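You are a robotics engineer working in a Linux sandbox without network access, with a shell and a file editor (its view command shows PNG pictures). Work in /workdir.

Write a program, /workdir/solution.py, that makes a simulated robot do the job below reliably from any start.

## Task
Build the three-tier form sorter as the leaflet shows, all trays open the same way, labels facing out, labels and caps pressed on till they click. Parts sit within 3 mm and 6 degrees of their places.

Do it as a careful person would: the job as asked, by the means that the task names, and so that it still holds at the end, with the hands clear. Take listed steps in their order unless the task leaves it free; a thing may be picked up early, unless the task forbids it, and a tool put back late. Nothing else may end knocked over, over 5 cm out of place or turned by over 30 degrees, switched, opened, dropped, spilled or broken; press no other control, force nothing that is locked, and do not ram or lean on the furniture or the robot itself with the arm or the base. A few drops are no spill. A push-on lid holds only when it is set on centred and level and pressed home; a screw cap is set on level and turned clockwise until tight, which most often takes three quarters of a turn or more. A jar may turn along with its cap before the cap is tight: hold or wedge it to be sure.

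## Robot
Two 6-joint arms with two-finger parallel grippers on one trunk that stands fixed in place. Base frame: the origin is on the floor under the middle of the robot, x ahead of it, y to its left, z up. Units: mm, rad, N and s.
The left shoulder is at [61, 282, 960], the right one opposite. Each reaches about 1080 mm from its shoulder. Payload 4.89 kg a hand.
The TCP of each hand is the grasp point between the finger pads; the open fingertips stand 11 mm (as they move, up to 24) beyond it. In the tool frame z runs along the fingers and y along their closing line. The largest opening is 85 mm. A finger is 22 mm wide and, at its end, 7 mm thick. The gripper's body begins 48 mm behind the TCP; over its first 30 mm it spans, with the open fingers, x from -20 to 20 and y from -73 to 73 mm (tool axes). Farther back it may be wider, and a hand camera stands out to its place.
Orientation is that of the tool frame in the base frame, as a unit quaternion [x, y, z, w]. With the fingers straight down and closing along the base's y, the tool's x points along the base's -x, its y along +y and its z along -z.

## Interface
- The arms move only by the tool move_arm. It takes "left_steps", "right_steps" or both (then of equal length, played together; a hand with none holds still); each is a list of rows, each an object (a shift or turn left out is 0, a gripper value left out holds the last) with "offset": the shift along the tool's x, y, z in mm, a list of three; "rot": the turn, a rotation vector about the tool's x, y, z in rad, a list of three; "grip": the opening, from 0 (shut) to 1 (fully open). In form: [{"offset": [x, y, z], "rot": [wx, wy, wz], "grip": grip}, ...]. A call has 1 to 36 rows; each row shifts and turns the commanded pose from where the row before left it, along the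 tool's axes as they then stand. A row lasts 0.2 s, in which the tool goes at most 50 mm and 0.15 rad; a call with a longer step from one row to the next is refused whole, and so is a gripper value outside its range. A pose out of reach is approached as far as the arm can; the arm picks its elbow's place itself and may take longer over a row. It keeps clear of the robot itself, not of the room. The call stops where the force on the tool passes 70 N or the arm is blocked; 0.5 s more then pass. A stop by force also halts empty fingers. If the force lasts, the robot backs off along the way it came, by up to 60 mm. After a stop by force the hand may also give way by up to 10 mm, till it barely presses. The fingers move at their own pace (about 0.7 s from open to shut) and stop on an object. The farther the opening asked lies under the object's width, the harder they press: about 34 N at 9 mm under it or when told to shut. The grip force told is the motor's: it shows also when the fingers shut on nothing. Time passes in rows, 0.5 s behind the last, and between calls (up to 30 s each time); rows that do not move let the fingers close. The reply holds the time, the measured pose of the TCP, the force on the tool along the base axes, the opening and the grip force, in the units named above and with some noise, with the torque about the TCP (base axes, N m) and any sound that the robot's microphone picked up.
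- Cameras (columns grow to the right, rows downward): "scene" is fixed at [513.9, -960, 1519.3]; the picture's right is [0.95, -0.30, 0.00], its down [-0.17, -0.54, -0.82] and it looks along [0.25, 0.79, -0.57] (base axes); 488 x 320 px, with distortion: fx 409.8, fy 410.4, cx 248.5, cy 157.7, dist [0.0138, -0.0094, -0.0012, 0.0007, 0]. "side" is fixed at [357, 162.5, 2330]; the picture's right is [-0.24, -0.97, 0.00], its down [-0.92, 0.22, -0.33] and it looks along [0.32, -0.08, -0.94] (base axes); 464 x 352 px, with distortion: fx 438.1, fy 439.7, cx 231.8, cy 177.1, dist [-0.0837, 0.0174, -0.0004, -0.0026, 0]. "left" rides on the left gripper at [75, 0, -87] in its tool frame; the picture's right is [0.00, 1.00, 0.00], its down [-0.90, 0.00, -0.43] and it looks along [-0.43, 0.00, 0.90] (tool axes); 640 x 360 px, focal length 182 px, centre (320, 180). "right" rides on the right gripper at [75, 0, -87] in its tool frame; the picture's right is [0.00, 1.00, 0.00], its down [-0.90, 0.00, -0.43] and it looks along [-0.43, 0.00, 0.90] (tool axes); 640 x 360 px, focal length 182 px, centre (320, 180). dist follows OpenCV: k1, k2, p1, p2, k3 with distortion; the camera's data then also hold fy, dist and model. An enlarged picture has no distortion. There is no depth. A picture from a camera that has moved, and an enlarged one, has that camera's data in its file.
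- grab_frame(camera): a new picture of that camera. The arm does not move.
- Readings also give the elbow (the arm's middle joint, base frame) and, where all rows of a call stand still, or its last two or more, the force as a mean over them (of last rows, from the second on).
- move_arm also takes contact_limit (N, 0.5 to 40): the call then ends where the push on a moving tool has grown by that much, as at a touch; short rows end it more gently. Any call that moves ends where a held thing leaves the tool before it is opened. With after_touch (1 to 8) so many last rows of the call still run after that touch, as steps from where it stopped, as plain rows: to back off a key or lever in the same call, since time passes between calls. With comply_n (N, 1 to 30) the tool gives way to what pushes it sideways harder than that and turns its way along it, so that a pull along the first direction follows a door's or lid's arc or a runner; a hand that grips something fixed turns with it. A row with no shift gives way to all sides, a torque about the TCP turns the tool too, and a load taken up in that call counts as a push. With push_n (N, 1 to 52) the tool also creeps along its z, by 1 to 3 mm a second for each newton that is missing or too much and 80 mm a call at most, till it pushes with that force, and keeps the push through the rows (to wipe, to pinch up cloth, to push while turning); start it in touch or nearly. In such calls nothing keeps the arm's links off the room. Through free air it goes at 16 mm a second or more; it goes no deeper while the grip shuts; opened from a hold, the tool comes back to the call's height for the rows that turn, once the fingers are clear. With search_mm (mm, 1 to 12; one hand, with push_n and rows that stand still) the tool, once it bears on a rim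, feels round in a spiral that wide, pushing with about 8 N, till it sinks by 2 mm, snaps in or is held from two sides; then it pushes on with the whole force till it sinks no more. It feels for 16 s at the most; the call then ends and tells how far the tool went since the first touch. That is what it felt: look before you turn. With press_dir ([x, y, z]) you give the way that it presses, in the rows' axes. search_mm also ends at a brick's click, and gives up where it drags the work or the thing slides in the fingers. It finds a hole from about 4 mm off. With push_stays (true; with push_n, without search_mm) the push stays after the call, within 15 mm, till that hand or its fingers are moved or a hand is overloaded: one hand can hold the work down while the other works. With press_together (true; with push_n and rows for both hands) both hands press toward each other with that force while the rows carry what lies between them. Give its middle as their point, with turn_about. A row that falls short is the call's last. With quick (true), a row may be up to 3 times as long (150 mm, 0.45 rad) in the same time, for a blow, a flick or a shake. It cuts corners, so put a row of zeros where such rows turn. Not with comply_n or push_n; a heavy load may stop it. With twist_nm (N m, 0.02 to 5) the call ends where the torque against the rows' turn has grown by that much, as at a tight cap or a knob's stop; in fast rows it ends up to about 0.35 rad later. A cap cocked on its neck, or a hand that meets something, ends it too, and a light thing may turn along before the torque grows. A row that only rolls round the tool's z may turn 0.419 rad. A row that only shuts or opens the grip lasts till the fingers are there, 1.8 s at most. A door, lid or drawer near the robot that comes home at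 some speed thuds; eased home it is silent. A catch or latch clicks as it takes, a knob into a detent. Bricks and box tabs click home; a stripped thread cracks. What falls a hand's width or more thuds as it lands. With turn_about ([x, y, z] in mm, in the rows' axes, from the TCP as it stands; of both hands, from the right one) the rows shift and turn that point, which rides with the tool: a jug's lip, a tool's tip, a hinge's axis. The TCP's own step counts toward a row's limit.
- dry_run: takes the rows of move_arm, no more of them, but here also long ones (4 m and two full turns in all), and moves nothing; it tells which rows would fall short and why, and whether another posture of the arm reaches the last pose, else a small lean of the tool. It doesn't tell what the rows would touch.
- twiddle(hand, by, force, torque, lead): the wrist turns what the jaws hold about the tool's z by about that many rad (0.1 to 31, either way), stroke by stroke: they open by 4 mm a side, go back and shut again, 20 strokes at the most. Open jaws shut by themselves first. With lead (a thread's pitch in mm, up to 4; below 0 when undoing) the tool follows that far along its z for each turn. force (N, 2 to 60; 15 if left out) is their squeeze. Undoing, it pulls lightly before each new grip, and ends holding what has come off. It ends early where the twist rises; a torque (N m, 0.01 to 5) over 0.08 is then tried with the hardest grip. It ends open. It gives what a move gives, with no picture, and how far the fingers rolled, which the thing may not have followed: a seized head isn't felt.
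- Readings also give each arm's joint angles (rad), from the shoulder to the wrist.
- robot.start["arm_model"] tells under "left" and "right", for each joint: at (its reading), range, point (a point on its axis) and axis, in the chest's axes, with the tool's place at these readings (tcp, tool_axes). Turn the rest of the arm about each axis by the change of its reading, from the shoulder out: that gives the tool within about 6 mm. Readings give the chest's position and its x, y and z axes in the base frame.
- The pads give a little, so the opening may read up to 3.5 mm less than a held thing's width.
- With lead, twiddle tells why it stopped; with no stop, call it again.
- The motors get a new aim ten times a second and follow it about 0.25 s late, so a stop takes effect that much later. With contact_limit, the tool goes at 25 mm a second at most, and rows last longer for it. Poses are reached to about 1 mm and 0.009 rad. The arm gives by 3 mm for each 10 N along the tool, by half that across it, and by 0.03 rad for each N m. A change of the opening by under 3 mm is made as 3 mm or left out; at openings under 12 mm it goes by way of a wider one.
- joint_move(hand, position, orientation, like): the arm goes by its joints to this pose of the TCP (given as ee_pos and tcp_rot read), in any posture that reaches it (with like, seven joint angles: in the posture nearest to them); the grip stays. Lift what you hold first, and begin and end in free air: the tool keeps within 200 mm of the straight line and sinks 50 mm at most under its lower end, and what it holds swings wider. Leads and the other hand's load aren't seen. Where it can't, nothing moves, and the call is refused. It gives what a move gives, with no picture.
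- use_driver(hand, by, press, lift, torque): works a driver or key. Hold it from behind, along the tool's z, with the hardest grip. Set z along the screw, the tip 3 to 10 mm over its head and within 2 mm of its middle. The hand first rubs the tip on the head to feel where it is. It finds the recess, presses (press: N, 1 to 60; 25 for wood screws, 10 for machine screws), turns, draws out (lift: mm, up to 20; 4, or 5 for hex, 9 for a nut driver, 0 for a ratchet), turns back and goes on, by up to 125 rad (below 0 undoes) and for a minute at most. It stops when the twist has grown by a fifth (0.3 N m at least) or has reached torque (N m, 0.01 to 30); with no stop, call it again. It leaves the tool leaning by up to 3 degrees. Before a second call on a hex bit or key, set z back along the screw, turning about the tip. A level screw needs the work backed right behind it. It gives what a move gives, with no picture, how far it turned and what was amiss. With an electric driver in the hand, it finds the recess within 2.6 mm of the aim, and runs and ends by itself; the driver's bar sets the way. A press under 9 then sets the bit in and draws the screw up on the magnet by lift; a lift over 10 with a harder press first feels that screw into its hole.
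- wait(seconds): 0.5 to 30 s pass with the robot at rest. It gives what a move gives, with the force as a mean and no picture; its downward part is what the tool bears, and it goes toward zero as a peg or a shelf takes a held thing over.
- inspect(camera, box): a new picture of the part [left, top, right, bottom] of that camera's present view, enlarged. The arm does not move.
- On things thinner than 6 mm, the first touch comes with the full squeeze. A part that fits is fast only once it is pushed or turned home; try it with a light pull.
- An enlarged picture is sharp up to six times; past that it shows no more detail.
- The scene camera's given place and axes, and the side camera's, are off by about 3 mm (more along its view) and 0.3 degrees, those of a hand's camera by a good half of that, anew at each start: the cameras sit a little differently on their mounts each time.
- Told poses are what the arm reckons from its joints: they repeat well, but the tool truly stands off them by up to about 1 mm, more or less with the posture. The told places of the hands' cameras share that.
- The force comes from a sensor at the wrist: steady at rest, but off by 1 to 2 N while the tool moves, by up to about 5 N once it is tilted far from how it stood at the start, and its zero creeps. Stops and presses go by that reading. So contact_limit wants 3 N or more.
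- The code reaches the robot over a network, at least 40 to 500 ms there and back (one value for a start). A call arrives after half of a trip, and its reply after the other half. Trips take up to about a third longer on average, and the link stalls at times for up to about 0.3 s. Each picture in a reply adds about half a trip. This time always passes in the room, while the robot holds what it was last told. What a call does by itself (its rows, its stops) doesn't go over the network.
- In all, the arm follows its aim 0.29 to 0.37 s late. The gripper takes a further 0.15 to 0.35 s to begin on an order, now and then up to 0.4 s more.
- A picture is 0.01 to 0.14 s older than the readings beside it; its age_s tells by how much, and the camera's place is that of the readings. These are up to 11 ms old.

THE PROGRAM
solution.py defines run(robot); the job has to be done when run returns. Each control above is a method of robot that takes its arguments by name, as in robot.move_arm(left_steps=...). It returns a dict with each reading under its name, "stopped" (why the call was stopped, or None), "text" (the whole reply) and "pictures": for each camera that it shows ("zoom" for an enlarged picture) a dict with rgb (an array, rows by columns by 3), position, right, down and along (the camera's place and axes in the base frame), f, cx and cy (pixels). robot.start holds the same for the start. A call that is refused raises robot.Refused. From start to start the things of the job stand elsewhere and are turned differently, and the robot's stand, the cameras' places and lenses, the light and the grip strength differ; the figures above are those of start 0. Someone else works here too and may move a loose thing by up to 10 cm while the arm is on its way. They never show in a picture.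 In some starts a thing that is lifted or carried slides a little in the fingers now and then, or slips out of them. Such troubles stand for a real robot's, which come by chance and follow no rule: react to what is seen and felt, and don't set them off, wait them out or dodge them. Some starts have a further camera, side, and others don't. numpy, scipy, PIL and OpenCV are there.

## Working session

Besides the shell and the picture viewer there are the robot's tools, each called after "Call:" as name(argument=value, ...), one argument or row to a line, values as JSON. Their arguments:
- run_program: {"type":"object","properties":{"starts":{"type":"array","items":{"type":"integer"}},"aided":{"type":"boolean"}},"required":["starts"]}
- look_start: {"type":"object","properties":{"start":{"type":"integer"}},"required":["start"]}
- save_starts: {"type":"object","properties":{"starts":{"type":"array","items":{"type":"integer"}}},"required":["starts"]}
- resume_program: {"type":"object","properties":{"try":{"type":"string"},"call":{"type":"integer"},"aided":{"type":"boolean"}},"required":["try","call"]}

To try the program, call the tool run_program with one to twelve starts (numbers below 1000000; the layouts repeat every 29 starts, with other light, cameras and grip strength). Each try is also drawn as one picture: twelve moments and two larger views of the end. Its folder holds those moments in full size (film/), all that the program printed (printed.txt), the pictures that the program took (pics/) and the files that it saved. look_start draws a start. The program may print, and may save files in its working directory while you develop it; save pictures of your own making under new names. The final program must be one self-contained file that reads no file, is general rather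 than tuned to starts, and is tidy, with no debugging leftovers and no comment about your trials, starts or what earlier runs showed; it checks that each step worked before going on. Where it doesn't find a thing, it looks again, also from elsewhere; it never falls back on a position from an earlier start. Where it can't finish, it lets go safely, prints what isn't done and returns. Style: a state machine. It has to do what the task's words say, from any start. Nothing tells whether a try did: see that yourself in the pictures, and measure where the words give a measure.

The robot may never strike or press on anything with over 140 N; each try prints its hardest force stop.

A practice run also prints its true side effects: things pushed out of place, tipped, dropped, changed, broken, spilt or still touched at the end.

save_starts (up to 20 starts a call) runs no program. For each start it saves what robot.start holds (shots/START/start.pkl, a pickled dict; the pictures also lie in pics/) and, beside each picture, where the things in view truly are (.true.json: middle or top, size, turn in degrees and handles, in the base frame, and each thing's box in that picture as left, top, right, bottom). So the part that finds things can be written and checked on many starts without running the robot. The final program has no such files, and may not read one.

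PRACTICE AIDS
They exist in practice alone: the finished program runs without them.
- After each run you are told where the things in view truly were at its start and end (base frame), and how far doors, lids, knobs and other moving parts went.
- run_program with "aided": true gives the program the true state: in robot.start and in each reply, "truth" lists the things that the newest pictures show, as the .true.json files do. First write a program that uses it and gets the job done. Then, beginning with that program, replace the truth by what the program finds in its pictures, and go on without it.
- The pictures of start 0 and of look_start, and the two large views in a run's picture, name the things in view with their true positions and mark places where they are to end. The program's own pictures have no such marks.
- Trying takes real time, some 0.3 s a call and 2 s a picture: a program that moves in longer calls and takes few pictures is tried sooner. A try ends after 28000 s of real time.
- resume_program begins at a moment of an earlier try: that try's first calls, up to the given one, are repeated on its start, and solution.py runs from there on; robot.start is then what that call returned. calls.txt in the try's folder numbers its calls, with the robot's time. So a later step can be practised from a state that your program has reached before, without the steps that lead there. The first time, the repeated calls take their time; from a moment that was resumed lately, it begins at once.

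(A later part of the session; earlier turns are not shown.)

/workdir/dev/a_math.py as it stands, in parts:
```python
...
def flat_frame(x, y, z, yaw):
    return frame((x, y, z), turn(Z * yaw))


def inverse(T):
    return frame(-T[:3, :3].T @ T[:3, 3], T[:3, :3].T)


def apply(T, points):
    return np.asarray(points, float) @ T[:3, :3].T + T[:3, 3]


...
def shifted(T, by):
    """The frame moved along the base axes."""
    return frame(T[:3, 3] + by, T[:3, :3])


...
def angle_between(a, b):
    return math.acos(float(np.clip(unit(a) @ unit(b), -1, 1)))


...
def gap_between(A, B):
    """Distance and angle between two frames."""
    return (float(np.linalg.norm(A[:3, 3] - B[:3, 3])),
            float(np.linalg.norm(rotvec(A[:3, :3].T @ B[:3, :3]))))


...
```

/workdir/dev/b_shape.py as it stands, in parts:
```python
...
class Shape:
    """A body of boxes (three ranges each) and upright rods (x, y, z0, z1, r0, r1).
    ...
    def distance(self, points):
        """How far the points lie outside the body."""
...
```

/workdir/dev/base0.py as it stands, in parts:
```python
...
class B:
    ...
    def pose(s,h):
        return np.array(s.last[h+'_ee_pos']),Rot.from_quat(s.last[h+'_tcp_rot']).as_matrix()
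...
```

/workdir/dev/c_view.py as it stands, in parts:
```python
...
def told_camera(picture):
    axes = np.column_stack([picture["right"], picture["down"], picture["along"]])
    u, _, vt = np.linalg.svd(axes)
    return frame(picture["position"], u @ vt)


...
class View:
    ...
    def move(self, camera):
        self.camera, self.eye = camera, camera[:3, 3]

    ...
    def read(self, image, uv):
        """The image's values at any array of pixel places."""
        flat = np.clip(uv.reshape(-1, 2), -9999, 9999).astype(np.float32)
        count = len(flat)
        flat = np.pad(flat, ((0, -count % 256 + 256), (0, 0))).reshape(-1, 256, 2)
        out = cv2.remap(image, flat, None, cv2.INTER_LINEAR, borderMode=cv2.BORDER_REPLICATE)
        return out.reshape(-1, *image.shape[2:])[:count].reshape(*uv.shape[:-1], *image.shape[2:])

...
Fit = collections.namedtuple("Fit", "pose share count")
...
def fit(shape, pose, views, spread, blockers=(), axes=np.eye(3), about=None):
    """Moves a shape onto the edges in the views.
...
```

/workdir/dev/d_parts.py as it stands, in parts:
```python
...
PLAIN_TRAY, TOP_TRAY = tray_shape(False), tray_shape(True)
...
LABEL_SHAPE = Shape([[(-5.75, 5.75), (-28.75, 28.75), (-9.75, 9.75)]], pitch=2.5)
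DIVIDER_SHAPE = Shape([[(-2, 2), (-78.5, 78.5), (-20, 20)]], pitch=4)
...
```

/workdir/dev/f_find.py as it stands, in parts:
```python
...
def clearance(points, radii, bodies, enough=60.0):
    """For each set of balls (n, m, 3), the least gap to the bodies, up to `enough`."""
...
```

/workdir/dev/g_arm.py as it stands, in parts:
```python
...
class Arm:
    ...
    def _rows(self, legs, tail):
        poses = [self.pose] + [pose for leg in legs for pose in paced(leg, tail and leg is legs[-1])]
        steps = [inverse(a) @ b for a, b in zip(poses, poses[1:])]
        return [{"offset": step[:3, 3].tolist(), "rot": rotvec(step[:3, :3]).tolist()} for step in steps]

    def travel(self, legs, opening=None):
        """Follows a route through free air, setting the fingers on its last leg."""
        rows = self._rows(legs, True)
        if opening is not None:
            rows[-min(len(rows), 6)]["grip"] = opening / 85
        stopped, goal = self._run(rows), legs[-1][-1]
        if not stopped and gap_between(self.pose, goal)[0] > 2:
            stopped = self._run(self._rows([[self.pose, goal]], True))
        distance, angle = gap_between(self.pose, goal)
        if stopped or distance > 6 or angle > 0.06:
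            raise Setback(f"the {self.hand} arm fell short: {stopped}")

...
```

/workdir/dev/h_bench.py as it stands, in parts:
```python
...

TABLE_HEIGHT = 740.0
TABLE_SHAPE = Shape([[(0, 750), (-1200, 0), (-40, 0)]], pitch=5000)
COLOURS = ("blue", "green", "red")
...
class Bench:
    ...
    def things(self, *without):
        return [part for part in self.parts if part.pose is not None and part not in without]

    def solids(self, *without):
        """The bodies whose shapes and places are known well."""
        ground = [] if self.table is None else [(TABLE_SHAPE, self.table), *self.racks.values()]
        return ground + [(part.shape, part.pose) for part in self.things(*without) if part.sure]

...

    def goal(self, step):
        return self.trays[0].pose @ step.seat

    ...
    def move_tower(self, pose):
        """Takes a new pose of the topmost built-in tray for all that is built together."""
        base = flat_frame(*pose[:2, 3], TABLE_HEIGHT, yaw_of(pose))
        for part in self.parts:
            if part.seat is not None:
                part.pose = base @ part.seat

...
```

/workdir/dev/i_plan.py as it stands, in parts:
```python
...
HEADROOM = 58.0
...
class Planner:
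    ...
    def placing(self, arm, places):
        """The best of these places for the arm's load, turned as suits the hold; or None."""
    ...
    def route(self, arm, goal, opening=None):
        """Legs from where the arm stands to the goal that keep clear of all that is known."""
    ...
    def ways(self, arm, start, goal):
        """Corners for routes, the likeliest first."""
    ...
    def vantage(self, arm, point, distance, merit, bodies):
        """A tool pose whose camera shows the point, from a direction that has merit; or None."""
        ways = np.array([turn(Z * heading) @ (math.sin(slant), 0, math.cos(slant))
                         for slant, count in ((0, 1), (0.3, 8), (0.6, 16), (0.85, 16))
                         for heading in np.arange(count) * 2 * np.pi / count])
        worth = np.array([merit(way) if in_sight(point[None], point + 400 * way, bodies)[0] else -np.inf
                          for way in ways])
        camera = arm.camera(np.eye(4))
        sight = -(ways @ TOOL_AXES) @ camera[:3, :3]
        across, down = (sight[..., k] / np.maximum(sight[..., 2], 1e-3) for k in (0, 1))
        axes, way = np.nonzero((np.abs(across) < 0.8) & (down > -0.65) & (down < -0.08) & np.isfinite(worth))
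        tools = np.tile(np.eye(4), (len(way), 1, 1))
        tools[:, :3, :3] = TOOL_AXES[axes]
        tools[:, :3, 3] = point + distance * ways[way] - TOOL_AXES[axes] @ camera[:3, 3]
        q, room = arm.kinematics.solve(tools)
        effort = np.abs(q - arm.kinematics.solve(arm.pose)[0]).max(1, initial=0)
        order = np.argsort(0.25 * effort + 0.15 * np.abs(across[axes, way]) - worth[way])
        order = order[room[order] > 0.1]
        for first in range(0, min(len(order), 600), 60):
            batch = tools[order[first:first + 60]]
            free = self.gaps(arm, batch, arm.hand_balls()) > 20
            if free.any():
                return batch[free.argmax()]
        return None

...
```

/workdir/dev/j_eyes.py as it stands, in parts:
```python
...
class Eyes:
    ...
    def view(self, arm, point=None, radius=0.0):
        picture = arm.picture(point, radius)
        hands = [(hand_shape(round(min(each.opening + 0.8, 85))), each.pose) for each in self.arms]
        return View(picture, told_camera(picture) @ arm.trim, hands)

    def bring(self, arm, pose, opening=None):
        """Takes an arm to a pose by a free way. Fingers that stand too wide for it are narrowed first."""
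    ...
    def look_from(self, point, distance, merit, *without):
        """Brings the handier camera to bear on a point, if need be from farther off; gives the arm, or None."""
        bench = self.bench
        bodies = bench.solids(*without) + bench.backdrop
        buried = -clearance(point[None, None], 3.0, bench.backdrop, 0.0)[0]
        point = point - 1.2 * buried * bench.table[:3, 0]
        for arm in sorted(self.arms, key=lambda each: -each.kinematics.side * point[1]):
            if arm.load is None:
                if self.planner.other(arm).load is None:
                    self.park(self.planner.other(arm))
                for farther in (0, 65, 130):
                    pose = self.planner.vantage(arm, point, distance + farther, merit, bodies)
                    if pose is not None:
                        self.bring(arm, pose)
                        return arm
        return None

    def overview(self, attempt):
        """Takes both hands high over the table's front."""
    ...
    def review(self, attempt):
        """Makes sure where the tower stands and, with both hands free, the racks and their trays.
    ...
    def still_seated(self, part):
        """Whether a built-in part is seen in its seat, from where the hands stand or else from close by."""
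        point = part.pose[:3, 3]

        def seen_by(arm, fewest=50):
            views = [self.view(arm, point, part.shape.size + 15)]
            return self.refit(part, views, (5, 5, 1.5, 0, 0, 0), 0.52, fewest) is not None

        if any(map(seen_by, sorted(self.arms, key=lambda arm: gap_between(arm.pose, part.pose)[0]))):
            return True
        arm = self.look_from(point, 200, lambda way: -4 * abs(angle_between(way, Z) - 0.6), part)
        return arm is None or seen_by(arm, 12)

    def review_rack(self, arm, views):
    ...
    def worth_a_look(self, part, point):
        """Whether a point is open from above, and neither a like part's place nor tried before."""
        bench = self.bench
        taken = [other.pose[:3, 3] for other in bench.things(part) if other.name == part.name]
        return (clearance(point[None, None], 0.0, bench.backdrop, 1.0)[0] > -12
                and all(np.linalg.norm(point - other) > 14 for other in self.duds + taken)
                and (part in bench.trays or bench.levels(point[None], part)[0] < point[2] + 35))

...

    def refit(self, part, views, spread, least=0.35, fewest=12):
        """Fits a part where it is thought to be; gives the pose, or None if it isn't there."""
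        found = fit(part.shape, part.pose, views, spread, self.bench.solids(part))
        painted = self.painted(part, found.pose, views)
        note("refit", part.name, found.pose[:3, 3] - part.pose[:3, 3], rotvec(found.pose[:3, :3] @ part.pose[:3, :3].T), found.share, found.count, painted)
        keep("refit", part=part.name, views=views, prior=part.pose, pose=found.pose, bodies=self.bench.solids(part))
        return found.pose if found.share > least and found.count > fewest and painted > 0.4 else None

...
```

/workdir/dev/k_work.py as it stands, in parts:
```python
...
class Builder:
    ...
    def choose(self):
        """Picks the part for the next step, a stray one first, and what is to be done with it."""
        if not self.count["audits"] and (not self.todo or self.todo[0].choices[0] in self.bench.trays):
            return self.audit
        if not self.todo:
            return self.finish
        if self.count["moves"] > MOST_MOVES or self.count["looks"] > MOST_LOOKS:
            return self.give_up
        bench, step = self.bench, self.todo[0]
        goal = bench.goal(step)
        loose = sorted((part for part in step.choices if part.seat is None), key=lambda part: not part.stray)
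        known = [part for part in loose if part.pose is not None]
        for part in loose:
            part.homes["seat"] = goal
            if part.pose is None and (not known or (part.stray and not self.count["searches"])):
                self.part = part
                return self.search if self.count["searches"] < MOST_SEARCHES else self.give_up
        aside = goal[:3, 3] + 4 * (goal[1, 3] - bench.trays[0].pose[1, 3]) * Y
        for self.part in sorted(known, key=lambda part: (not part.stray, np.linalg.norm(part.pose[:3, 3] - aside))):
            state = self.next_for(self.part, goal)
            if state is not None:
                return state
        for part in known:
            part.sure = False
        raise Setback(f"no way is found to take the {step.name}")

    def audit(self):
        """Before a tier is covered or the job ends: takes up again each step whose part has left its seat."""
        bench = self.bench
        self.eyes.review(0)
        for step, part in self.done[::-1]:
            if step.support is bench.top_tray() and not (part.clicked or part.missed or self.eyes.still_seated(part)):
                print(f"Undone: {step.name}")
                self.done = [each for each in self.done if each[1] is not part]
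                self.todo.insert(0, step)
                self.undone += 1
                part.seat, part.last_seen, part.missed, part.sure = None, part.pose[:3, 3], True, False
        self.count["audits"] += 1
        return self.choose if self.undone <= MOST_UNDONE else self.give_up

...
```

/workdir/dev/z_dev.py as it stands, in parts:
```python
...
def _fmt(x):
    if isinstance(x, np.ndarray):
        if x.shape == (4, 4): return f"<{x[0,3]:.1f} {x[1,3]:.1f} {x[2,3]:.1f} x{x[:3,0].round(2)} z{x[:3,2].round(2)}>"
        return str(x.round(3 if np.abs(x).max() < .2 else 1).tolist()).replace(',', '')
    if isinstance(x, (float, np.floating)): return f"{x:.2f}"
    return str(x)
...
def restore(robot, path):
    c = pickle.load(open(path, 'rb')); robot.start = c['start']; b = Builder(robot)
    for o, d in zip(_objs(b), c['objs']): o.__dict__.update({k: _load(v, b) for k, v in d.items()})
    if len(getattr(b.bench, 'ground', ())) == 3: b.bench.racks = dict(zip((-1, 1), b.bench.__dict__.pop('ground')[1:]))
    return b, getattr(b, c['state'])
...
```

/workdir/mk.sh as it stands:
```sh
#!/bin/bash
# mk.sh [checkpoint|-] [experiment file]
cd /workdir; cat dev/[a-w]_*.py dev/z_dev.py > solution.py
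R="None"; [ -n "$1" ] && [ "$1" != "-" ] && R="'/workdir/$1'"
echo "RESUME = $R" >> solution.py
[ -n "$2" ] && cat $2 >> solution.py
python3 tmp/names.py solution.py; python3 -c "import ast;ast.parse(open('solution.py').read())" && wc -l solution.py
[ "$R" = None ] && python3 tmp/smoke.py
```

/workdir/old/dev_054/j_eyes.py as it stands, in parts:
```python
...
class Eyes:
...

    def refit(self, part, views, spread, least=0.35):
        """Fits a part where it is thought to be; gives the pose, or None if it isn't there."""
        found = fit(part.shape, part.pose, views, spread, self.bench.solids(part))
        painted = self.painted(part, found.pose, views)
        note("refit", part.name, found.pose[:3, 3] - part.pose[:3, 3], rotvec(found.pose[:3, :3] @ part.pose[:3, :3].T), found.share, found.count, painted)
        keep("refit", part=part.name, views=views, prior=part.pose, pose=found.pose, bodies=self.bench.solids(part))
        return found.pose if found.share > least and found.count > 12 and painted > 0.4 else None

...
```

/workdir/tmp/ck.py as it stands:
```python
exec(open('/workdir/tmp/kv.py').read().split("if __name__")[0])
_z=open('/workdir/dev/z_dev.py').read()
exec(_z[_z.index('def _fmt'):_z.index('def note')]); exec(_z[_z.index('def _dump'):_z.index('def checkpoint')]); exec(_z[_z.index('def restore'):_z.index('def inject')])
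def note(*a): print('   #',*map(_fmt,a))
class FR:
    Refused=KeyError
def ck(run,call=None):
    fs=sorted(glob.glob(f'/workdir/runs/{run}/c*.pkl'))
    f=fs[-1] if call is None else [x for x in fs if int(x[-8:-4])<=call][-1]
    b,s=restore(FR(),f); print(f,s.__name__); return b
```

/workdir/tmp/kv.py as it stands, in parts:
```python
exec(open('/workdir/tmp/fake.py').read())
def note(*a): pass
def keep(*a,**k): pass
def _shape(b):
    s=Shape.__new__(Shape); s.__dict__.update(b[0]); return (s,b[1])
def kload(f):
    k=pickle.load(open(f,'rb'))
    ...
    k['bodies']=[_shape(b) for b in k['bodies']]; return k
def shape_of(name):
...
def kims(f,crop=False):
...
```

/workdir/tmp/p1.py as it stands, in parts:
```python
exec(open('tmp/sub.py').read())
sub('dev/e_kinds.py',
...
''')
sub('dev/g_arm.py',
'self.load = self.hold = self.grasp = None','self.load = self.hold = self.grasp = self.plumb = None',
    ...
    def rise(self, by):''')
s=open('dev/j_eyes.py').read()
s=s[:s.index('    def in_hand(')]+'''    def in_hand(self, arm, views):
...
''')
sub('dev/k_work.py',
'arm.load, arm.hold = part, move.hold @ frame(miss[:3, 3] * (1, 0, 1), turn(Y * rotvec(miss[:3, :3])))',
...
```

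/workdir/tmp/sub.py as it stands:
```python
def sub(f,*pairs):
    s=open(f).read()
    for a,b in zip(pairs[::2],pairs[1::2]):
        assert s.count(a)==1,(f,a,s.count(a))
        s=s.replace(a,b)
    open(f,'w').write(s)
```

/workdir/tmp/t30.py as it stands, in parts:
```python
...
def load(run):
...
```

View /workdir/tmp/a.png

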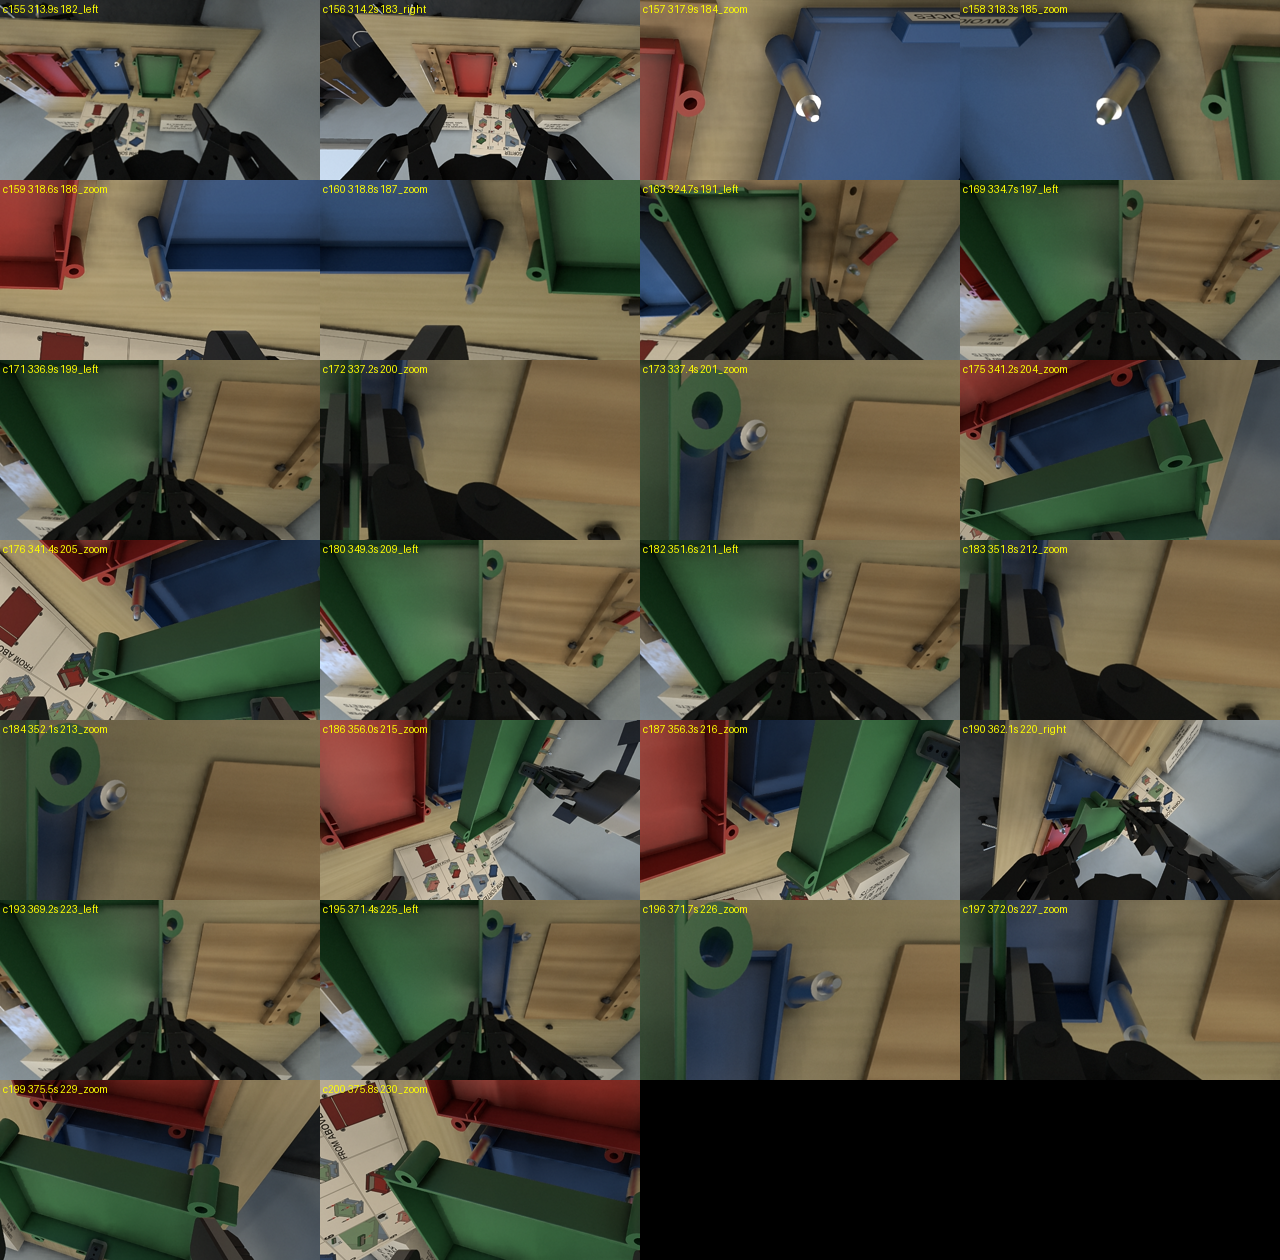

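```bash
cd /workdir && sed -n '270,346p' dev/i_plan.py; grep -n "^SLIDE\|^HOVER\|HEADROOM" dev/*.py | head -5; grep -n "def clearance" -A18 dev/*.py | cut -d- -f3-; python3 - <<'EOF'
import json
for n in ('191_left','197_left','199_left'):
    j=json.load(open(f'runs/057_start205/pics/{n}.json')); print(j)
EOF
```

```text
        theirs = np.vstack([theirs[0], apply(other.pose, coarse[:, :3])])
        their_radii = np.append(their_radii, coarse[:, 3] + 15)
        mine, radii = np.hstack([links, hand[:, ::3]]), np.append(radii, balls[::3, 3] + 10)
        apart = np.linalg.norm(mine[:, :, None] - theirs, axis=3) - radii[:, None] - their_radii
        least = min(arm.posture(arm.pose[None])[1][0] - 0.02, 0.0)
        return np.where(room > least, np.minimum(gaps, apart.min((1, 2))), -100.0)

    def legs(self, arm, A, B):
        """The straight way from one pose to another, if the arm can follow it, else the joints' way."""
        distance, angle = gap_between(A, B)
        shares = np.linspace(0, 1, 2 + int(max(distance / 15, angle / 0.06)))
        straight = np.array([blend(A, B, share) for share in shares])
        q, room = arm.kinematics.solve(straight)
        if room.min() >= min(room[0], room[-1], 0.1) - 0.02 and np.abs(np.diff(q, axis=0)).max() < 0.2:
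            return straight
        shares = np.linspace(0, 1, 2 + int(np.abs(q[-1] - q[0]).sum() / 0.05))
        curved = arm.kinematics.links(q[0] + shares[:, None] * (q[-1] - q[0]))[0]
        curved[0], curved[-1] = A, B
        return curved

    def route(self, arm, goal, opening=None):
        """Legs from where the arm stands to the goal that keep clear of all that is known."""
        start, balls = arm.pose, arm.hand_balls()
        if opening is not None:
            balls = np.vstack([balls, hand_balls(round(opening))])
        ends = np.maximum(self.gaps(arm, np.array([start, goal]), balls), (-25, 0))
        best, margin = None, -3.0
        for ways in self.ways(arm, start, goal) if arm.load is None else self.laden_ways(arm, start, goal):
            if len(ways) > 2 and arm.kinematics.solve(ways[1:-1])[1].min() < 0.02:
                continue
            legs = [self.legs(arm, a, b) for a, b in zip(ways, ways[1:])]
            tools = np.concatenate(legs)
            away = [np.linalg.norm(tools[:, :3, 3] - end[:3, 3], axis=1) for end in (start, goal)]
            needed = np.minimum(18, np.minimum(ends[0] + 0.15 * away[0], ends[1] + 0.15 * away[1]) - 1)
            gaps = self.gaps(arm, tools[1:], balls)
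            worst = (np.where(gaps > 10, np.maximum(gaps - needed[1:], -2), gaps - needed[1:])).min()
            if worst >= 0:
                return legs
            if worst > margin:
                best, margin = legs, worst
        if best is None:
            raise Setback(f"the {arm.hand} arm finds no free way")
        return best

    def laden_ways(self, arm, start, goal):
        """Corners for routes with a load: those first on which it stays low and well over the table."""
        def hazard(a, b):
            distance, angle = gap_between(a, b)
            inland, _, height = apply(inverse(self.bench.table), np.linspace(a[:3, 3], b[:3, 3], 5)).T
            return (3 + max(distance / ROW_SHIFT, angle / ROW_TURN)) * np.exp(-2.5 * inland / height).mean()

        found = list(self.ways(arm, start, goal))
        for share, lift in itertools.product((0.3, 0.55), (15, 65, 140)):
            up = shifted(start, lift * Z)
            turned = frame(up[:3, 3] + share * (goal - start)[:3, 3] * (1, 1, 0), goal[:3, :3])
            if self.gaps(arm, self.legs(arm, up, turned), arm.hand_balls()).min() > 18:
                found += [[start, up, *rest] for rest in itertools.islice(self.ways(arm, turned, goal), 7)]
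        return sorted(found, key=lambda corners: sum(map(hazard, corners, corners[1:])))

    def ways(self, arm, start, goal):
        """Corners for routes, the likeliest first."""
        def over(pose, level, back):
            inward = unit((arm.kinematics.base - pose[:3, 3]) * (1, 1, 0))
            return shifted(pose, max(level - pose[2, 3], 0) * Z + back * inward)

        yield [start, goal]
        low = min(start[2, 3], goal[2, 3])
        for back in (0, 45, 110):
            for level in low + np.array([45, 90, 140, 200, 260, 330]):
                lifted = [over(pose, level, back * (level > pose[2, 3])) for pose in (start, goal)]
                yield [start] + [up for up, end in zip(lifted, (start, goal)) if up[2, 3] > end[2, 3]] + [goal]
        for level in (0, 80, 160):
            for (x, z), y in itertools.product(((520, 330), (690, 220)), (200, 330, 60)):
                middle = frame((x, arm.kinematics.side * y, TABLE_HEIGHT + z), blend(start, goal, 0.5)[:3, :3])
                yield [start, over(start, start[2, 3] + level + 1, 0.3 * level), middle,
                       over(goal, goal[2, 3] + level + 1, 0.3 * level), goal]

dev/i_plan.py:7:HOVER = 45.0
dev/i_plan.py:8:HEADROOM = 58.0
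dev/i_plan.py:9:SLIDE = 18.0
dev/i_plan.py:47:        room = np.minimum(room, arm.posture(frame(Z * HEADROOM) @ tools)[1])
dev/i_plan.py:52:            above = np.hstack([placed(tools[able], body[:, :3]) + share * HEADROOM * Z for share in (0.5, 1)])
dev/f_find.py:438:def clearance(points, radii, bodies, enough=60.0):
    """For each set of balls (n, m, 3), the least gap to the bodies, up to `enough`."""
    gaps = np.full(points.shape[:2], enough)
    radii = np.broadcast_to(radii, gaps.shape)
    low, high = points.min((0, 1)) - radii.max() - enough, points.max((0, 1)) + radii.max() + enough
    for shape, pose in bodies:
        middle = apply(pose, shape.middle)
        extent = np.abs(pose[:3, :3]) @ (shape.most - shape.middle)
        if (middle + extent < low).any() or (middle - extent > high).any():
            continue
        near = points[..., 2] - radii < middle[2] + extent[2] + enough
        local = apply(inverse(pose), points[near])
        close = (np.abs(local - shape.middle) - (shape.most - shape.middle)).max(1) < radii[near] + enough
        near[near] = close
        gaps[near] = np.minimum(gaps[near], shape.distance(local[close]) - radii[near])
    return gaps.min(1)


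def open_spots(bodies, point, radius, pitch):
{'position': [725.4, 300.7, 916.0], 'right': [0.0525, 0.9987, 0.0025], 'down': [0.8993, -0.0484, 0.4346], 'along': [0.4341, -0.0205, -0.9006], 'f': 181.8, 'cx': 320.0, 'cy': 180.0, 'age_s': 0.028}
{'position': [700.6, 66.1, 995.1], 'right': [-0.0036, 1.0, 0.0018], 'down': [0.9045, 0.0024, 0.4264], 'along': [0.4264, 0.0031, -0.9045], 'f': 181.8, 'cx': 320.0, 'cy': 180.0, 'age_s': 0.021}
{'position': [699.3, 1.4, 986.4], 'right': [-0.0038, 0.999, -0.0445], 'down': [0.8994, 0.0229, 0.4365], 'along': [0.4371, -0.0384, -0.8986], 'f': 181.8, 'cx': 320.0, 'cy': 180.0, 'age_s': 0.038}
```

```bash
cd /workdir && cat > tmp/r205.py <<'EOF'
exec(open('/workdir/tmp/ck.py').read())
import time
def note(*a): pass
def dense(shape):
    g=np.stack(np.meshgrid(*[np.arange(2*m-h,h+.1,2.) for m,h in zip(shape.middle,shape.most)],indexing='ij'),-1).reshape(-1,3)
    return g[shape.distance(g)<.5]
for n,s in (('tray',PLAIN_TRAY),('top',TOP_TRAY),('div',DIVIDER_SHAPE),('label',LABEL_SHAPE)):
    P=s.points[::1+len(s.points)//70]; D=dense(s); low=D[D[:,2]<D[:,2].min()+2.5]
    from scipy.spatial import cKDTree
    print(n,len(s.points),len(P),cKDTree(P).query(D)[0].max(),cKDTree(s.points).query(D)[0].max())
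for run in sorted(glob.glob('runs/05[13]_*')):
    L=[l.split() for l in open(f'{run}/log.txt')]
    for i,w in enumerate(L):
        if w[1:3]==['==','carry']:
            nxt=[x for x in L[i+1:i+4] if x[1]=='in']
            if not nxt or not('tray' in nxt[0] or 'divider' in nxt[0]): continue
            b,s=restore(FR(),f'{run}/c{int(w[0]):04d}.pkl'); arm=b.move.arm; part=b.part
            if s.__name__!='carry' or not b.move.final: continue
            place=b.planner.placing(arm,[b.bench.goal(b.todo[0])]); t0=time.time()
            try: legs=b.planner.route(arm,shifted(place,Z*min(part.kind.entry+40,HEADROOM))@arm.hold)
            except Setback as e: print(run,w[0],e); continue
            t0=time.time()-t0
            pts=np.vstack([apply(p.pose,p.shape.points) for p in b.bench.things(part) if p in b.bench.risers])
            g=min(part.shape.distance(apply(arm.hold@inverse(T),pts)).min() for leg in legs for T in leg)
            print(run[5:],w[0],part.name[:5],len(legs),round(g),f'{t0:.1f}s',end=' | ')
    print()
EOF
python3 tmp/r205.py | cut -c1-250
```

```text
tray 752 69 84.32822777694311 79.65707752610561
top 856 66 85.07202830543069 79.65707752610561
div 200 67 20.59905351993532 20.18791160937478
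label 144 48 11.37156541554416 11.048189896992177
051_start161 197 green 3 40 0.1s | 051_start161 359 red t 3 34 0.1s | 051_start161 378 divid 3 52 0.3s | 051_start161 387 divid 1 51 0.0s | 
051_start162 187 green 3 31 0.1s | 051_start162 319 red t 2 29 0.1s | 051_start162 352 divid 3 52 0.2s | 
051_start163 166 green 3 38 0.1s | 051_start163 298 red t 3 40 0.1s | 051_start163 317 divid 3 52 0.6s | 
051_start164 144 green 3 38 0.1s | 051_start164 284 red t 2 30 0.1s | 051_start164 304 divid 5 52 0.5s | 
051_start165 161 green 3 28 0.1s | 051_start165 299 red t 2 31 0.1s | 051_start165 319 divid 4 52 0.4s | 
051_start166 177 green 3 29 0.1s | 051_start166 332 red t 2 31 0.1s | 051_start166 351 divid 3 52 0.6s | 
051_start168 164 green 3 40 0.2s | 051_start168 307 red t 2 31 0.1s | 051_start168 326 divid 4 52 0.7s | 
051_start169 161 green 3 29 0.1s | 051_start169 333 red t 3 40 0.1s | 051_start169 385 divid 1 52 0.1s | 
051_start171 147 green 3 40 0.1s | 051_start171 288 red t 2 28 0.1s | 051_start171 307 divid 4 52 0.5s | 
051_start172 165 green 3 40 0.1s | 051_start172 304 red t 3 35 0.2s | 051_start172 324 divid 5 52 0.3s | 
051_start174 211 green 3 40 0.1s | 051_start174 357 red t 3 40 0.1s | 051_start174 377 divid 5 52 0.3s | 
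051_start176 171 green 3 33 0.1s | 051_start176 333 red t 2 30 0.1s | 051_start176 370 divid 5 52 0.3s | 
053_start177 171 green 3 31 0.1s | 053_start177 317 red t 2 29 0.1s | 053_start177 336 divid 3 52 0.6s | 
053_start178 164 green 3 40 0.1s | 053_start178 313 red t 3 35 0.2s | 053_start178 332 divid 5 52 0.6s | 
053_start179 144 green 3 40 0.1s | 053_start179 283 red t 3 35 0.1s | 053_start179 304 divid 3 52 0.3s | 
053_start180 157 green 3 40 0.1s | 053_start180 302 red t 2 30 0.1s | 053_start180 321 divid 5 52 0.3s | 
053_start181 219 green 3 36 0.1s | 053_start181 370 red t 3 40 0.1s | 053_start181 394 divid 5 52 0.2s | 
053_start182 178 green 3 40 0.1s | 053_start182 322 red t 2 30 0.1s | 053_start182 341 divid 5 52 0.3s | 
053_start183 161 green 3 34 0.1s | 053_start183 304 red t 2 29 0.1s | 053_start183 323 divid 5 52 0.3s | 
053_start184 162 green 3 40 0.1s | 053_start184 304 red t 2 28 0.1s | 053_start184 331 divid 5 52 0.4s | 
053_start185 159 green 3 40 0.1s | 053_start185 309 red t 3 40 0.2s | 053_start185 330 divid 3 30 1.4s | 
053_start186 143 green 3 27 0.1s | 053_start186 314 red t 2 30 0.1s | 053_start186 334 divid 3 52 0.6s | 
053_start187 163 green 3 30 0.1s | 053_start187 304 red t 2 29 0.1s | 053_start187 323 divid 5 52 0.3s | 
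053_start188 195 green 3 38 0.1s | 053_start188 348 red t 3 27 0.1s | 053_start188 375 divid 3 52 0.3s | 
```

```bash
cd /workdir && cat > tmp/r205b.py <<'EOF'
exec(open('/workdir/tmp/ck.py').read())
import json,time
b=ck('051_start176',171); B=b.bench; arm=b.move.arm; part=b.part
cam=lambda n: told_camera(json.load(open(f'runs/057_start205/pics/{n}.json')))@inverse(arm.mount)
hover,goal=cam('191_left'),cam('197_left')
green=flat_frame(797,216,748,np.radians(-3)); D=green@inverse(part.homes['rack']); print(_fmt(D))
B.table=D@B.table; B.backdrop=[(s,D@p) for s,p in B.backdrop]; B.racks={k:(s,D@p) for k,(s,p) in B.racks.items()}
for p in B.things(): p.pose=D@p.pose
print(_fmt(B.trays[0].pose))
rng=np.random.default_rng(0)
for i in range(8):
    B.move_tower(flat_frame(774.5+rng.normal()*(i>0),-15+rng.normal()*(i>0),740,0))
    arm.pose=hover; arm.hold=inverse(shifted(green,45*Z))@hover; part.pose=shifted(green,45*Z); t0=time.time()
    legs=b.planner.route(arm,goal)
    pts=np.vstack([apply(p.pose,p.shape.points) for p in B.things(part) if p in B.risers])
    print(len(legs),[l[-1][:3,3].round() for l in legs],min(part.shape.distance(apply(arm.hold@inverse(T),pts)).min() for leg in legs for T in leg),time.time()-t0)
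EOF
python3 tmp/r205b.py
```

```text
/workdir/runs/051_start176/c0171.pkl carry
<-0.4 6.3 0.3 x[ 1.   -0.01  0.  ] z[-0.  0.  1.]>
<773.3 -13.5 740.3 x[ 1. -0.  0.] z[-0.  0.  1.]>
3 [array([801., 297., 918.]), array([775.,  66., 918.]), array([775.,  66., 906.])] 31.33457387199683 0.08158612251281738
3 [array([801., 297., 918.]), array([775.,  66., 918.]), array([775.,  66., 906.])] 30.99374756573733 0.07752633094787598
3 [array([801., 297., 918.]), array([775.,  66., 918.]), array([775.,  66., 906.])] 31.213382503244944 0.07527446746826172
3 [array([801., 297., 918.]), array([775.,  66., 918.]), array([775.,  66., 906.])] 29.965508913394345 0.07532143592834473
3 [array([801., 297., 918.]), array([775.,  66., 918.]), array([775.,  66., 906.])] 32.774036014046736 0.07428693771362305
3 [array([801., 297., 918.]), array([775.,  66., 918.]), array([775.,  66., 906.])] 31.54191655199378 0.07479405403137207
3 [array([801., 297., 918.]), array([775.,  66., 918.]), array([775.,  66., 906.])] 32.42819524423415 0.07668542861938477
3 [array([801., 297., 918.]), array([775.,  66., 918.]), array([775.,  66., 906.])] 32.49443765137332 0.07485747337341309
```

```bash
cd /workdir && cat > solution.py <<'EOF'
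def run(robot):
    for cam in ("scene", "left", "right"):
        for t in robot.grab_frame(camera=cam).get("truth", []):
            if "tray" in t["name"]: print(cam, t)
    robot.inspect(camera="right", box=[200, 100, 560, 360])
EOF
```

```text
(no output)
```

Call:
resume_program(
  try="057_start205",
  call=167,
  aided=true,
)

```text
start 205: the program ran to its end; ended at 332 s after 4 calls; force stops 0; side effects: fs green is still touched; picture: runs/058_start205/film.png
truly, at the start (base frame, mm): blue form tray middle [774.0, -15.0, 758.0], turned -90.0 degrees; riser middle [689.0, 371.0, 784.0], turned -93.0 degrees; riser middle [670.0, -410.0, 784.0], turned -92.0 degrees; riser middle [735.0, 369.0, 784.0], turned -93.0 degrees; riser middle [918.0, 360.0, 784.0], turned -93.0 degrees; green form tray middle [797.0, 216.0, 766.0], turned -93.0 degrees; riser middle [716.0, -411.0, 784.0], turned -92.0 degrees; riser middle [780.0, 367.0, 784.0], turned -93.0 degrees; riser middle [900.0, -417.0, 784.0], turned -92.0 degrees; riser middle [762.0, -413.0, 784.0], turned -92.0 degrees; red form tray middle [790.0, -264.0, 766.0], turned -92.0 degrees; divider middle [783.0, -464.0, 768.0], turned -2.0 degrees; blue label clip middle [1084.0, 218.0, 746.0], turned 33.0 degrees; green label clip middle [916.0, 443.0, 752.0], turned -146.0 degrees; red label clip middle [769.0, 433.0, 754.0], turned 141.0 degrees; corner cap middle [973.0, 201.0, 749.0], turned 92.0 degrees
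truly, at the end (base frame, mm): blue form tray middle [775.0, -15.0, 758.0], turned -90.0 degrees; riser middle [685.0, 76.0, 796.0], turned 110.0 degrees; riser middle [686.0, -106.0, 796.0], turned -30.0 degrees; riser middle [735.0, 369.0, 784.0], turned -93.0 degrees; riser middle [866.0, 76.0, 796.0], turned -89.0 degrees; green form tray middle [796.0, 216.0, 811.0], turned -92.0 degrees; riser middle [716.0, -411.0, 784.0], turned -92.0 degrees; riser middle [780.0, 367.0, 784.0], turned -93.0 degrees; riser middle [865.0, -106.0, 796.0], turned -90.0 degrees; riser middle [762.0, -413.0, 784.0], turned -92.0 degrees; red form tray middle [790.0, -264.0, 766.0], turned -92.0 degrees; divider middle [783.0, -464.0, 768.0], turned -2.0 degrees; blue label clip middle [661.0, -15.0, 766.0], turned -90.0 degrees; green label clip middle [916.0, 443.0, 752.0], turned -146.0 degrees; red label clip middle [769.0, 433.0, 754.0], turned 141.0 degrees; corner cap middle [973.0, 201.0, 749.0], turned 92.0 degrees
scene {'name': 'blue form tray', 'centre': [775.0, -15.0, 758.0], 'size': [201.0, 234.0, 36.0], 'yaw': -90.0, 'tilt': 0, 'foot_top_z': [740.0, 776.0]}
scene {'name': 'green form tray', 'centre': [796.0, 216.0, 811.0], 'size': [201.0, 234.0, 36.0], 'yaw': -92.0, 'tilt': 0, 'foot_top_z': [792.0, 830.0]}
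scene {'name': 'red form tray', 'centre': [790.0, -264.0, 766.0], 'size': [201.0, 234.0, 36.0], 'yaw': -92.0, 'tilt': 0, 'foot_top_z': [748.0, 784.0]}
left {'name': 'blue form tray', 'centre': [775.0, -15.0, 758.0], 'size': [201.0, 234.0, 36.0], 'yaw': -90.0, 'tilt': 0, 'foot_top_z': [740.0, 776.0]}
left {'name': 'green form tray', 'centre': [796.0, 216.0, 811.0], 'size': [201.0, 234.0, 36.0], 'yaw': -92.0, 'tilt': 0, 'foot_top_z': [792.0, 830.0]}
left {'name': 'red form tray', 'centre': [790.0, -264.0, 766.0], 'size': [201.0, 234.0, 36.0], 'yaw': -92.0, 'tilt': 0, 'foot_top_z': [748.0, 784.0]}
right {'name': 'blue form tray', 'centre': [775.0, -15.0, 758.0], 'size': [201.0, 234.0, 36.0], 'yaw': -90.0, 'tilt': 0, 'foot_top_z': [740.0, 776.0]}
right {'name': 'green form tray', 'centre': [796.0, 216.0, 811.0], 'size': [201.0, 234.0, 36.0], 'yaw': -92.0, 'tilt': 0, 'foot_top_z': [792.0, 830.0]}
right {'name': 'red form tray', 'centre': [790.0, -264.0, 766.0], 'size': [201.0, 234.0, 36.0], 'yaw': -92.0, 'tilt': 0, 'foot_top_z': [748.0, 784.0]}
```

```bash
cd /workdir && grep -n "misses" dev/i_plan.py; grep -n "inland" dev/*.py; cat > tmp/ed.py <<'EOF'
exec(open('tmp/sub.py').read())
sub('dev/k_work.py','''        self.eyes.review(0)
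        for step, part in self.done[::-1]:
''','''        self.eyes.review(0)
        covered = any(tray.stray and tray.seat is None for tray in bench.trays)
        for step, part in () if covered else self.done[::-1]:
''')
sub('dev/j_eyes.py','''        """Whether a built-in part is seen in its seat, from where the hands stand or else from close by."""
        point = part.pose[:3, 3]

        def seen_by(arm, fewest=50):
            views = [self.view(arm, point, part.shape.size + 15)]
            return self.refit(part, views, (5, 5, 1.5, 0, 0, 0), 0.52, fewest) is not None

        if any(map(seen_by, sorted(self.arms, key=lambda arm: gap_between(arm.pose, part.pose)[0]))):
            return True
        arm = self.look_from(point, 200, lambda way: -4 * abs(angle_between(way, Z) - 0.6), part)
        return arm is None or seen_by(arm, 12)
''','''        """Whether a built-in part is seen in its seat from where the hands stand, or isn't missed from close by."""
        point = part.pose[:3, 3]

        def look(arm):
            views = [self.view(arm, point, part.shape.size + 15)]
            found = fit(part.shape, part.pose, views, (5, 5, 1.5, 0, 0, 0), self.bench.solids(part))
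            note("seated", part.name, found.pose[:3, 3] - point, found.share, found.count)
            return found

        nearest = sorted(self.arms, key=lambda arm: gap_between(arm.pose, part.pose)[0])
        if any(found.share > 0.52 and found.count > 50 for found in map(look, nearest)):
            return True
        arm = self.look_from(point, 200, lambda way: -4 * abs(angle_between(way, Z) - 0.6), part)
        found = Fit(None, 0.0, 0) if arm is None else look(arm)
        return found.share > 0.48 or found.count < 13
''','''                    if pose is not None:
                        self.bring(arm, pose)
                        return arm
''','''                    if pose is not None:
                        self.planner.barred.append(pose[:3, 3])
                        self.bring(arm, pose)
                        self.planner.barred.pop()
                        return arm
''','''        return (clearance(point[None, None], 0.0, bench.backdrop, 1.0)[0] > -12
''','''        return (clearance(point[None, None], 0.0, bench.backdrop, 1.0)[0] > -12 and bench.past_end(point) < -12
''')
sub('dev/h_bench.py','''    def goal(self, step):''','''    def past_end(self, points):
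        """How far points lie beyond the table's free end, where unknown things may stand."""
        return -apply(inverse(self.table), points)[..., 1] - TABLE_LENGTH

    def goal(self, step):''','''TABLE_HEIGHT = 740.0
TABLE_SHAPE = Shape([[(0, 750), (-1200, 0), (-40, 0)]], pitch=5000)''','''TABLE_HEIGHT, TABLE_LENGTH = 740.0, 1200.0
TABLE_SHAPE = Shape([[(0, 750), (-TABLE_LENGTH, 0), (-40, 0)]], pitch=5000)''')
sub('dev/i_plan.py','''        order = order[room[order] > 0.1]
        for first in range(0, min(len(order), 600), 60):''','''        safe = np.maximum(self.bench.past_end(tools[:, :3, 3]), self.bench.past_end(point + distance * ways[way])) < 0
        for place in self.barred:
            safe &= np.linalg.norm(tools[:, :3, 3] - place, axis=1) > 50
        order = order[(safe & (room > 0.1))[order]]
        for first in range(0, min(len(order), 600), 60):''')
EOF
python3 tmp/ed.py; grep -n "class Planner" -A10 dev/i_plan.py; grep -n "stray" dev/*.py | grep -v "^dev/e[0-9]"
```

```text
33:        self.misses = []
89:        for miss in self.misses:
dev/h_bench.py:74:    def inland(self, points):
dev/i_plan.py:99:        if part not in self.bench.labels and self.bench.inland(spots).any():
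dev/i_plan.py:100:            spots = spots[self.bench.inland(spots)]
dev/i_plan.py:119:                              + 0.5 * ~self.bench.inland(stage[:3, 3]) for stage in stages])
dev/i_plan.py:318:            inland, _, height = apply(inverse(self.bench.table), np.linspace(a[:3, 3], b[:3, 3], 5)).T
dev/i_plan.py:319:            return (3 + max(distance / ROW_SHIFT, angle / ROW_TURN)) * np.exp(-2.5 * inland / height).mean()
28:class Planner:
29-    """Chooses holds, routes and places to look from."""
30-
31-    def __init__(self, bench, arms):
32-        self.bench, self.arms = bench, arms
33-        self.misses = []
34-
35-    def other(self, arm):
36-        return self.arms[1 - self.arms.index(arm)]
37-
38-    def link_gaps(self, arm, q, bodies):
dev/e_kinds.py:81:    at, but it is not clear which way round it lies. A stray one has left the place where it was
dev/e_kinds.py:90:        self.sure = self.doubtful = self.stray = self.laid_out = self.clicked = self.missed = False
dev/j_eyes.py:85:            packed = [tray for tray in bench.things() if tray in bench.trays and not tray.stray and tray.seat is None]
dev/k_work.py:42:        """Picks the part for the next step, a stray one first, and what is to be done with it."""
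dev/k_work.py:51:        loose = sorted((part for part in step.choices if part.seat is None), key=lambda part: not part.stray)
dev/k_work.py:55:            if part.pose is None and (not known or (part.stray and not self.count["searches"])):
dev/k_work.py:59:        for self.part in sorted(known, key=lambda part: (not part.stray, np.linalg.norm(part.pose[:3, 3] - aside))):
dev/k_work.py:71:        covered = any(tray.stray and tray.seat is None for tray in bench.trays)
dev/k_work.py:124:            self.part.stray = self.part in self.bench.trays
dev/k_work.py:190:        part.stray, part.clicked, part.missed = True, False, False
```

```bash
cd /workdir && cat > tmp/ed.py <<'EOF'
exec(open('tmp/sub.py').read())
sub('dev/k_work.py','''        covered = any(tray.stray and tray.seat is None for tray in bench.trays)
        for step, part in () if covered else self.done[::-1]:
''','''        for step, part in self.done[::-1]:
''','''(not self.todo or self.todo[0].choices[0] in self.bench.trays):''','''(not self.todo or self.covering(self.todo[0])):''',
'''    def audit(self):''','''    def covering(self, step):
        """Whether the step is to bring a tray that is known not to lie on the tower yet."""
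        part = step.choices[0]
        return part in self.bench.trays and part.sure and gap_between(part.pose, self.bench.goal(step))[0] > 180

    def audit(self):''')
sub('dev/i_plan.py','''    """Chooses holds, routes and places to look from."""
''','''    """Chooses holds, routes and places to look from. It shuns holds that missed and places that proved barred."""
''','''        self.misses = []''','''        self.misses, self.barred = [], []''',
'''        safe = np.maximum(self.bench.past_end(tools[:, :3, 3]), self.bench.past_end(point + distance * ways[way])) < 0
''','''        safe = (self.bench.past_end(tools[:, :3, 3]) < 0) & (self.bench.past_end(point + distance * ways[way]) < 30)
''')
sub('dev/j_eyes.py','''least=0.35, fewest=12):''','''least=0.35):''','''found.count > fewest and painted''','''found.count > 12 and painted''')
sub('dev/g_arm.py','''        rows = self._rows(legs, True)
        if opening''','''        rows = self._rows(legs, True)
        note("   way", self.hand, len(rows), *[leg[-1][:3, 3].round() for leg in legs])
        if opening''')
EOF
python3 tmp/ed.py; ./mk.sh -
```

```text
UNDEFINED run experiment
2901 solution.py
smoke ok
```

Call:
run_program(
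  starts=[203,205],
)

```text
start 203: the program ran to its end; ended at 1061 s after 553 calls; force stops 0; side effects: none; picture: runs/059_start203/film.png
truly, at the start (base frame, mm): blue form tray middle [830.0, 50.0, 758.0], turned -96.0 degrees; riser middle [713.0, 444.0, 784.0], turned -93.0 degrees; riser middle [672.0, -347.0, 784.0], turned -88.0 degrees; riser middle [759.0, 442.0, 784.0], turned -93.0 degrees; riser middle [943.0, 432.0, 784.0], turned -93.0 degrees; green form tray middle [819.0, 288.0, 766.0], turned -93.0 degrees; riser middle [718.0, -345.0, 784.0], turned -88.0 degrees; riser middle [805.0, 439.0, 784.0], turned -93.0 degrees; riser middle [902.0, -338.0, 784.0], turned -88.0 degrees; riser middle [764.0, -343.0, 784.0], turned -88.0 degrees; red form tray middle [782.0, -193.0, 766.0], turned -88.0 degrees; divider middle [789.0, -393.0, 768.0], turned 2.0 degrees; blue label clip middle [1090.0, 369.0, 746.0], turned -132.0 degrees; green label clip middle [927.0, 522.0, 750.0], turned -173.0 degrees; red label clip middle [856.0, 514.0, 754.0], turned -67.0 degrees; corner cap middle [851.0, 437.0, 767.0], turned 177.0 degrees
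truly, at the end (base frame, mm): blue form tray middle [829.0, 50.0, 758.0], turned -96.0 degrees; riser middle [751.0, 150.0, 872.0], turned -156.0 degrees; riser middle [731.0, -31.0, 872.0], turned -17.0 degrees; riser middle [751.0, 150.0, 796.0], turned -135.0 degrees; riser middle [929.0, 130.0, 796.0], turned 164.0 degrees; green form tray middle [830.0, 50.0, 834.0], turned -96.0 degrees; riser middle [731.0, -30.0, 796.0], turned -37.0 degrees; riser middle [929.0, 130.0, 872.0], turned 44.0 degrees; riser middle [909.0, -50.0, 796.0], turned -76.0 degrees; riser middle [909.0, -50.0, 872.0], turned 144.0 degrees; red form tray middle [830.0, 50.0, 910.0], turned -96.0 degrees; divider middle [899.0, 42.0, 916.0], turned 84.0 degrees; blue label clip middle [715.0, 63.0, 766.0], turned -96.0 degrees; green label clip middle [716.0, 63.0, 842.0], turned -96.0 degrees; red label clip middle [716.0, 62.0, 918.0], turned -97.0 degrees; corner cap middle [929.0, 130.0, 931.0], turned -26.0 degrees
Done: blue label
Done: rear left riser on the blue tray
Done: rear right riser on the blue tray
Done: front left riser on the blue tray
Done: front right riser on the blue tray
Done: green tray
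Done: green label
Done: rear left riser on the green tray
Done: rear right riser on the green tray
Done: front left riser on the green tray
Done: front right riser on the green tray
Done: red tray
Done: divider
Done: red label
Done: rear left cap on the red tray
Done: rear right cap on the red tray
Done: front left cap on the red tray
Done: front right cap on the red tray
The sorter is built.

start 205: the program ran to its end; ended at 1202 s after 627 calls; force stops 0; side effects: none; picture: runs/059_start205/film.png
truly, at the start (base frame, mm): blue form tray middle [774.0, -15.0, 758.0], turned -90.0 degrees; riser middle [689.0, 371.0, 784.0], turned -93.0 degrees; riser middle [670.0, -410.0, 784.0], turned -92.0 degrees; riser middle [735.0, 369.0, 784.0], turned -93.0 degrees; riser middle [918.0, 360.0, 784.0], turned -93.0 degrees; green form tray middle [797.0, 216.0, 766.0], turned -93.0 degrees; riser middle [716.0, -411.0, 784.0], turned -92.0 degrees; riser middle [780.0, 367.0, 784.0], turned -93.0 degrees; riser middle [900.0, -417.0, 784.0], turned -92.0 degrees; riser middle [762.0, -413.0, 784.0], turned -92.0 degrees; red form tray middle [790.0, -264.0, 766.0], turned -92.0 degrees; divider middle [783.0, -464.0, 768.0], turned -2.0 degrees; blue label clip middle [1084.0, 218.0, 746.0], turned 33.0 degrees; green label clip middle [916.0, 443.0, 752.0], turned -146.0 degrees; red label clip middle [769.0, 433.0, 754.0], turned 141.0 degrees; corner cap middle [973.0, 201.0, 749.0], turned 92.0 degrees
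truly, at the end (base frame, mm): blue form tray middle [775.0, -15.0, 758.0], turned -90.0 degrees; riser middle [685.0, 76.0, 796.0], turned 110.0 degrees; riser middle [686.0, -106.0, 796.0], turned -30.0 degrees; riser middle [686.0, 76.0, 872.0], turned 130.0 degrees; riser middle [865.0, 77.0, 796.0], turned 130.0 degrees; green form tray middle [776.0, -15.0, 834.0], turned -90.0 degrees; riser middle [687.0, -106.0, 872.0], turned 10.0 degrees; riser middle [866.0, 76.0, 872.0], turned 50.0 degrees; riser middle [866.0, -106.0, 796.0], turned -109.0 degrees; riser middle [867.0, -105.0, 872.0], turned -146.0 degrees; red form tray middle [777.0, -15.0, 910.0], turned -90.0 degrees; divider middle [847.0, -14.0, 916.0], turned 90.0 degrees; blue label clip middle [660.0, -15.0, 766.0], turned -90.0 degrees; green label clip middle [661.0, -16.0, 842.0], turned -90.0 degrees; red label clip middle [662.0, -15.0, 918.0], turned -90.0 degrees; corner cap middle [687.0, -106.0, 931.0], turned -86.0 degrees
Setback: the left arm fell short: stopped in row 19 (left hand): the held thing left the tool; the commanded pose is now the measured one
The blue label has slipped out of the left hand
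Done: blue label
Done: rear left riser on the blue tray
Done: rear right riser on the blue tray
Done: front left riser on the blue tray
Done: front right riser on the blue tray
Done: green tray
Done: green label
Done: rear left riser on the green tray
Done: rear right riser on the green tray
Done: front left riser on the green tray
Done: front right riser on the green tray
Done: red tray
Done: divider
Setback: the red label does not go in
Done: red label
Done: rear left cap on the red tray
Done: rear right cap on the red tray
Done: front left cap on the red tray
Done: front right cap on the red tray
The sorter is built.
```

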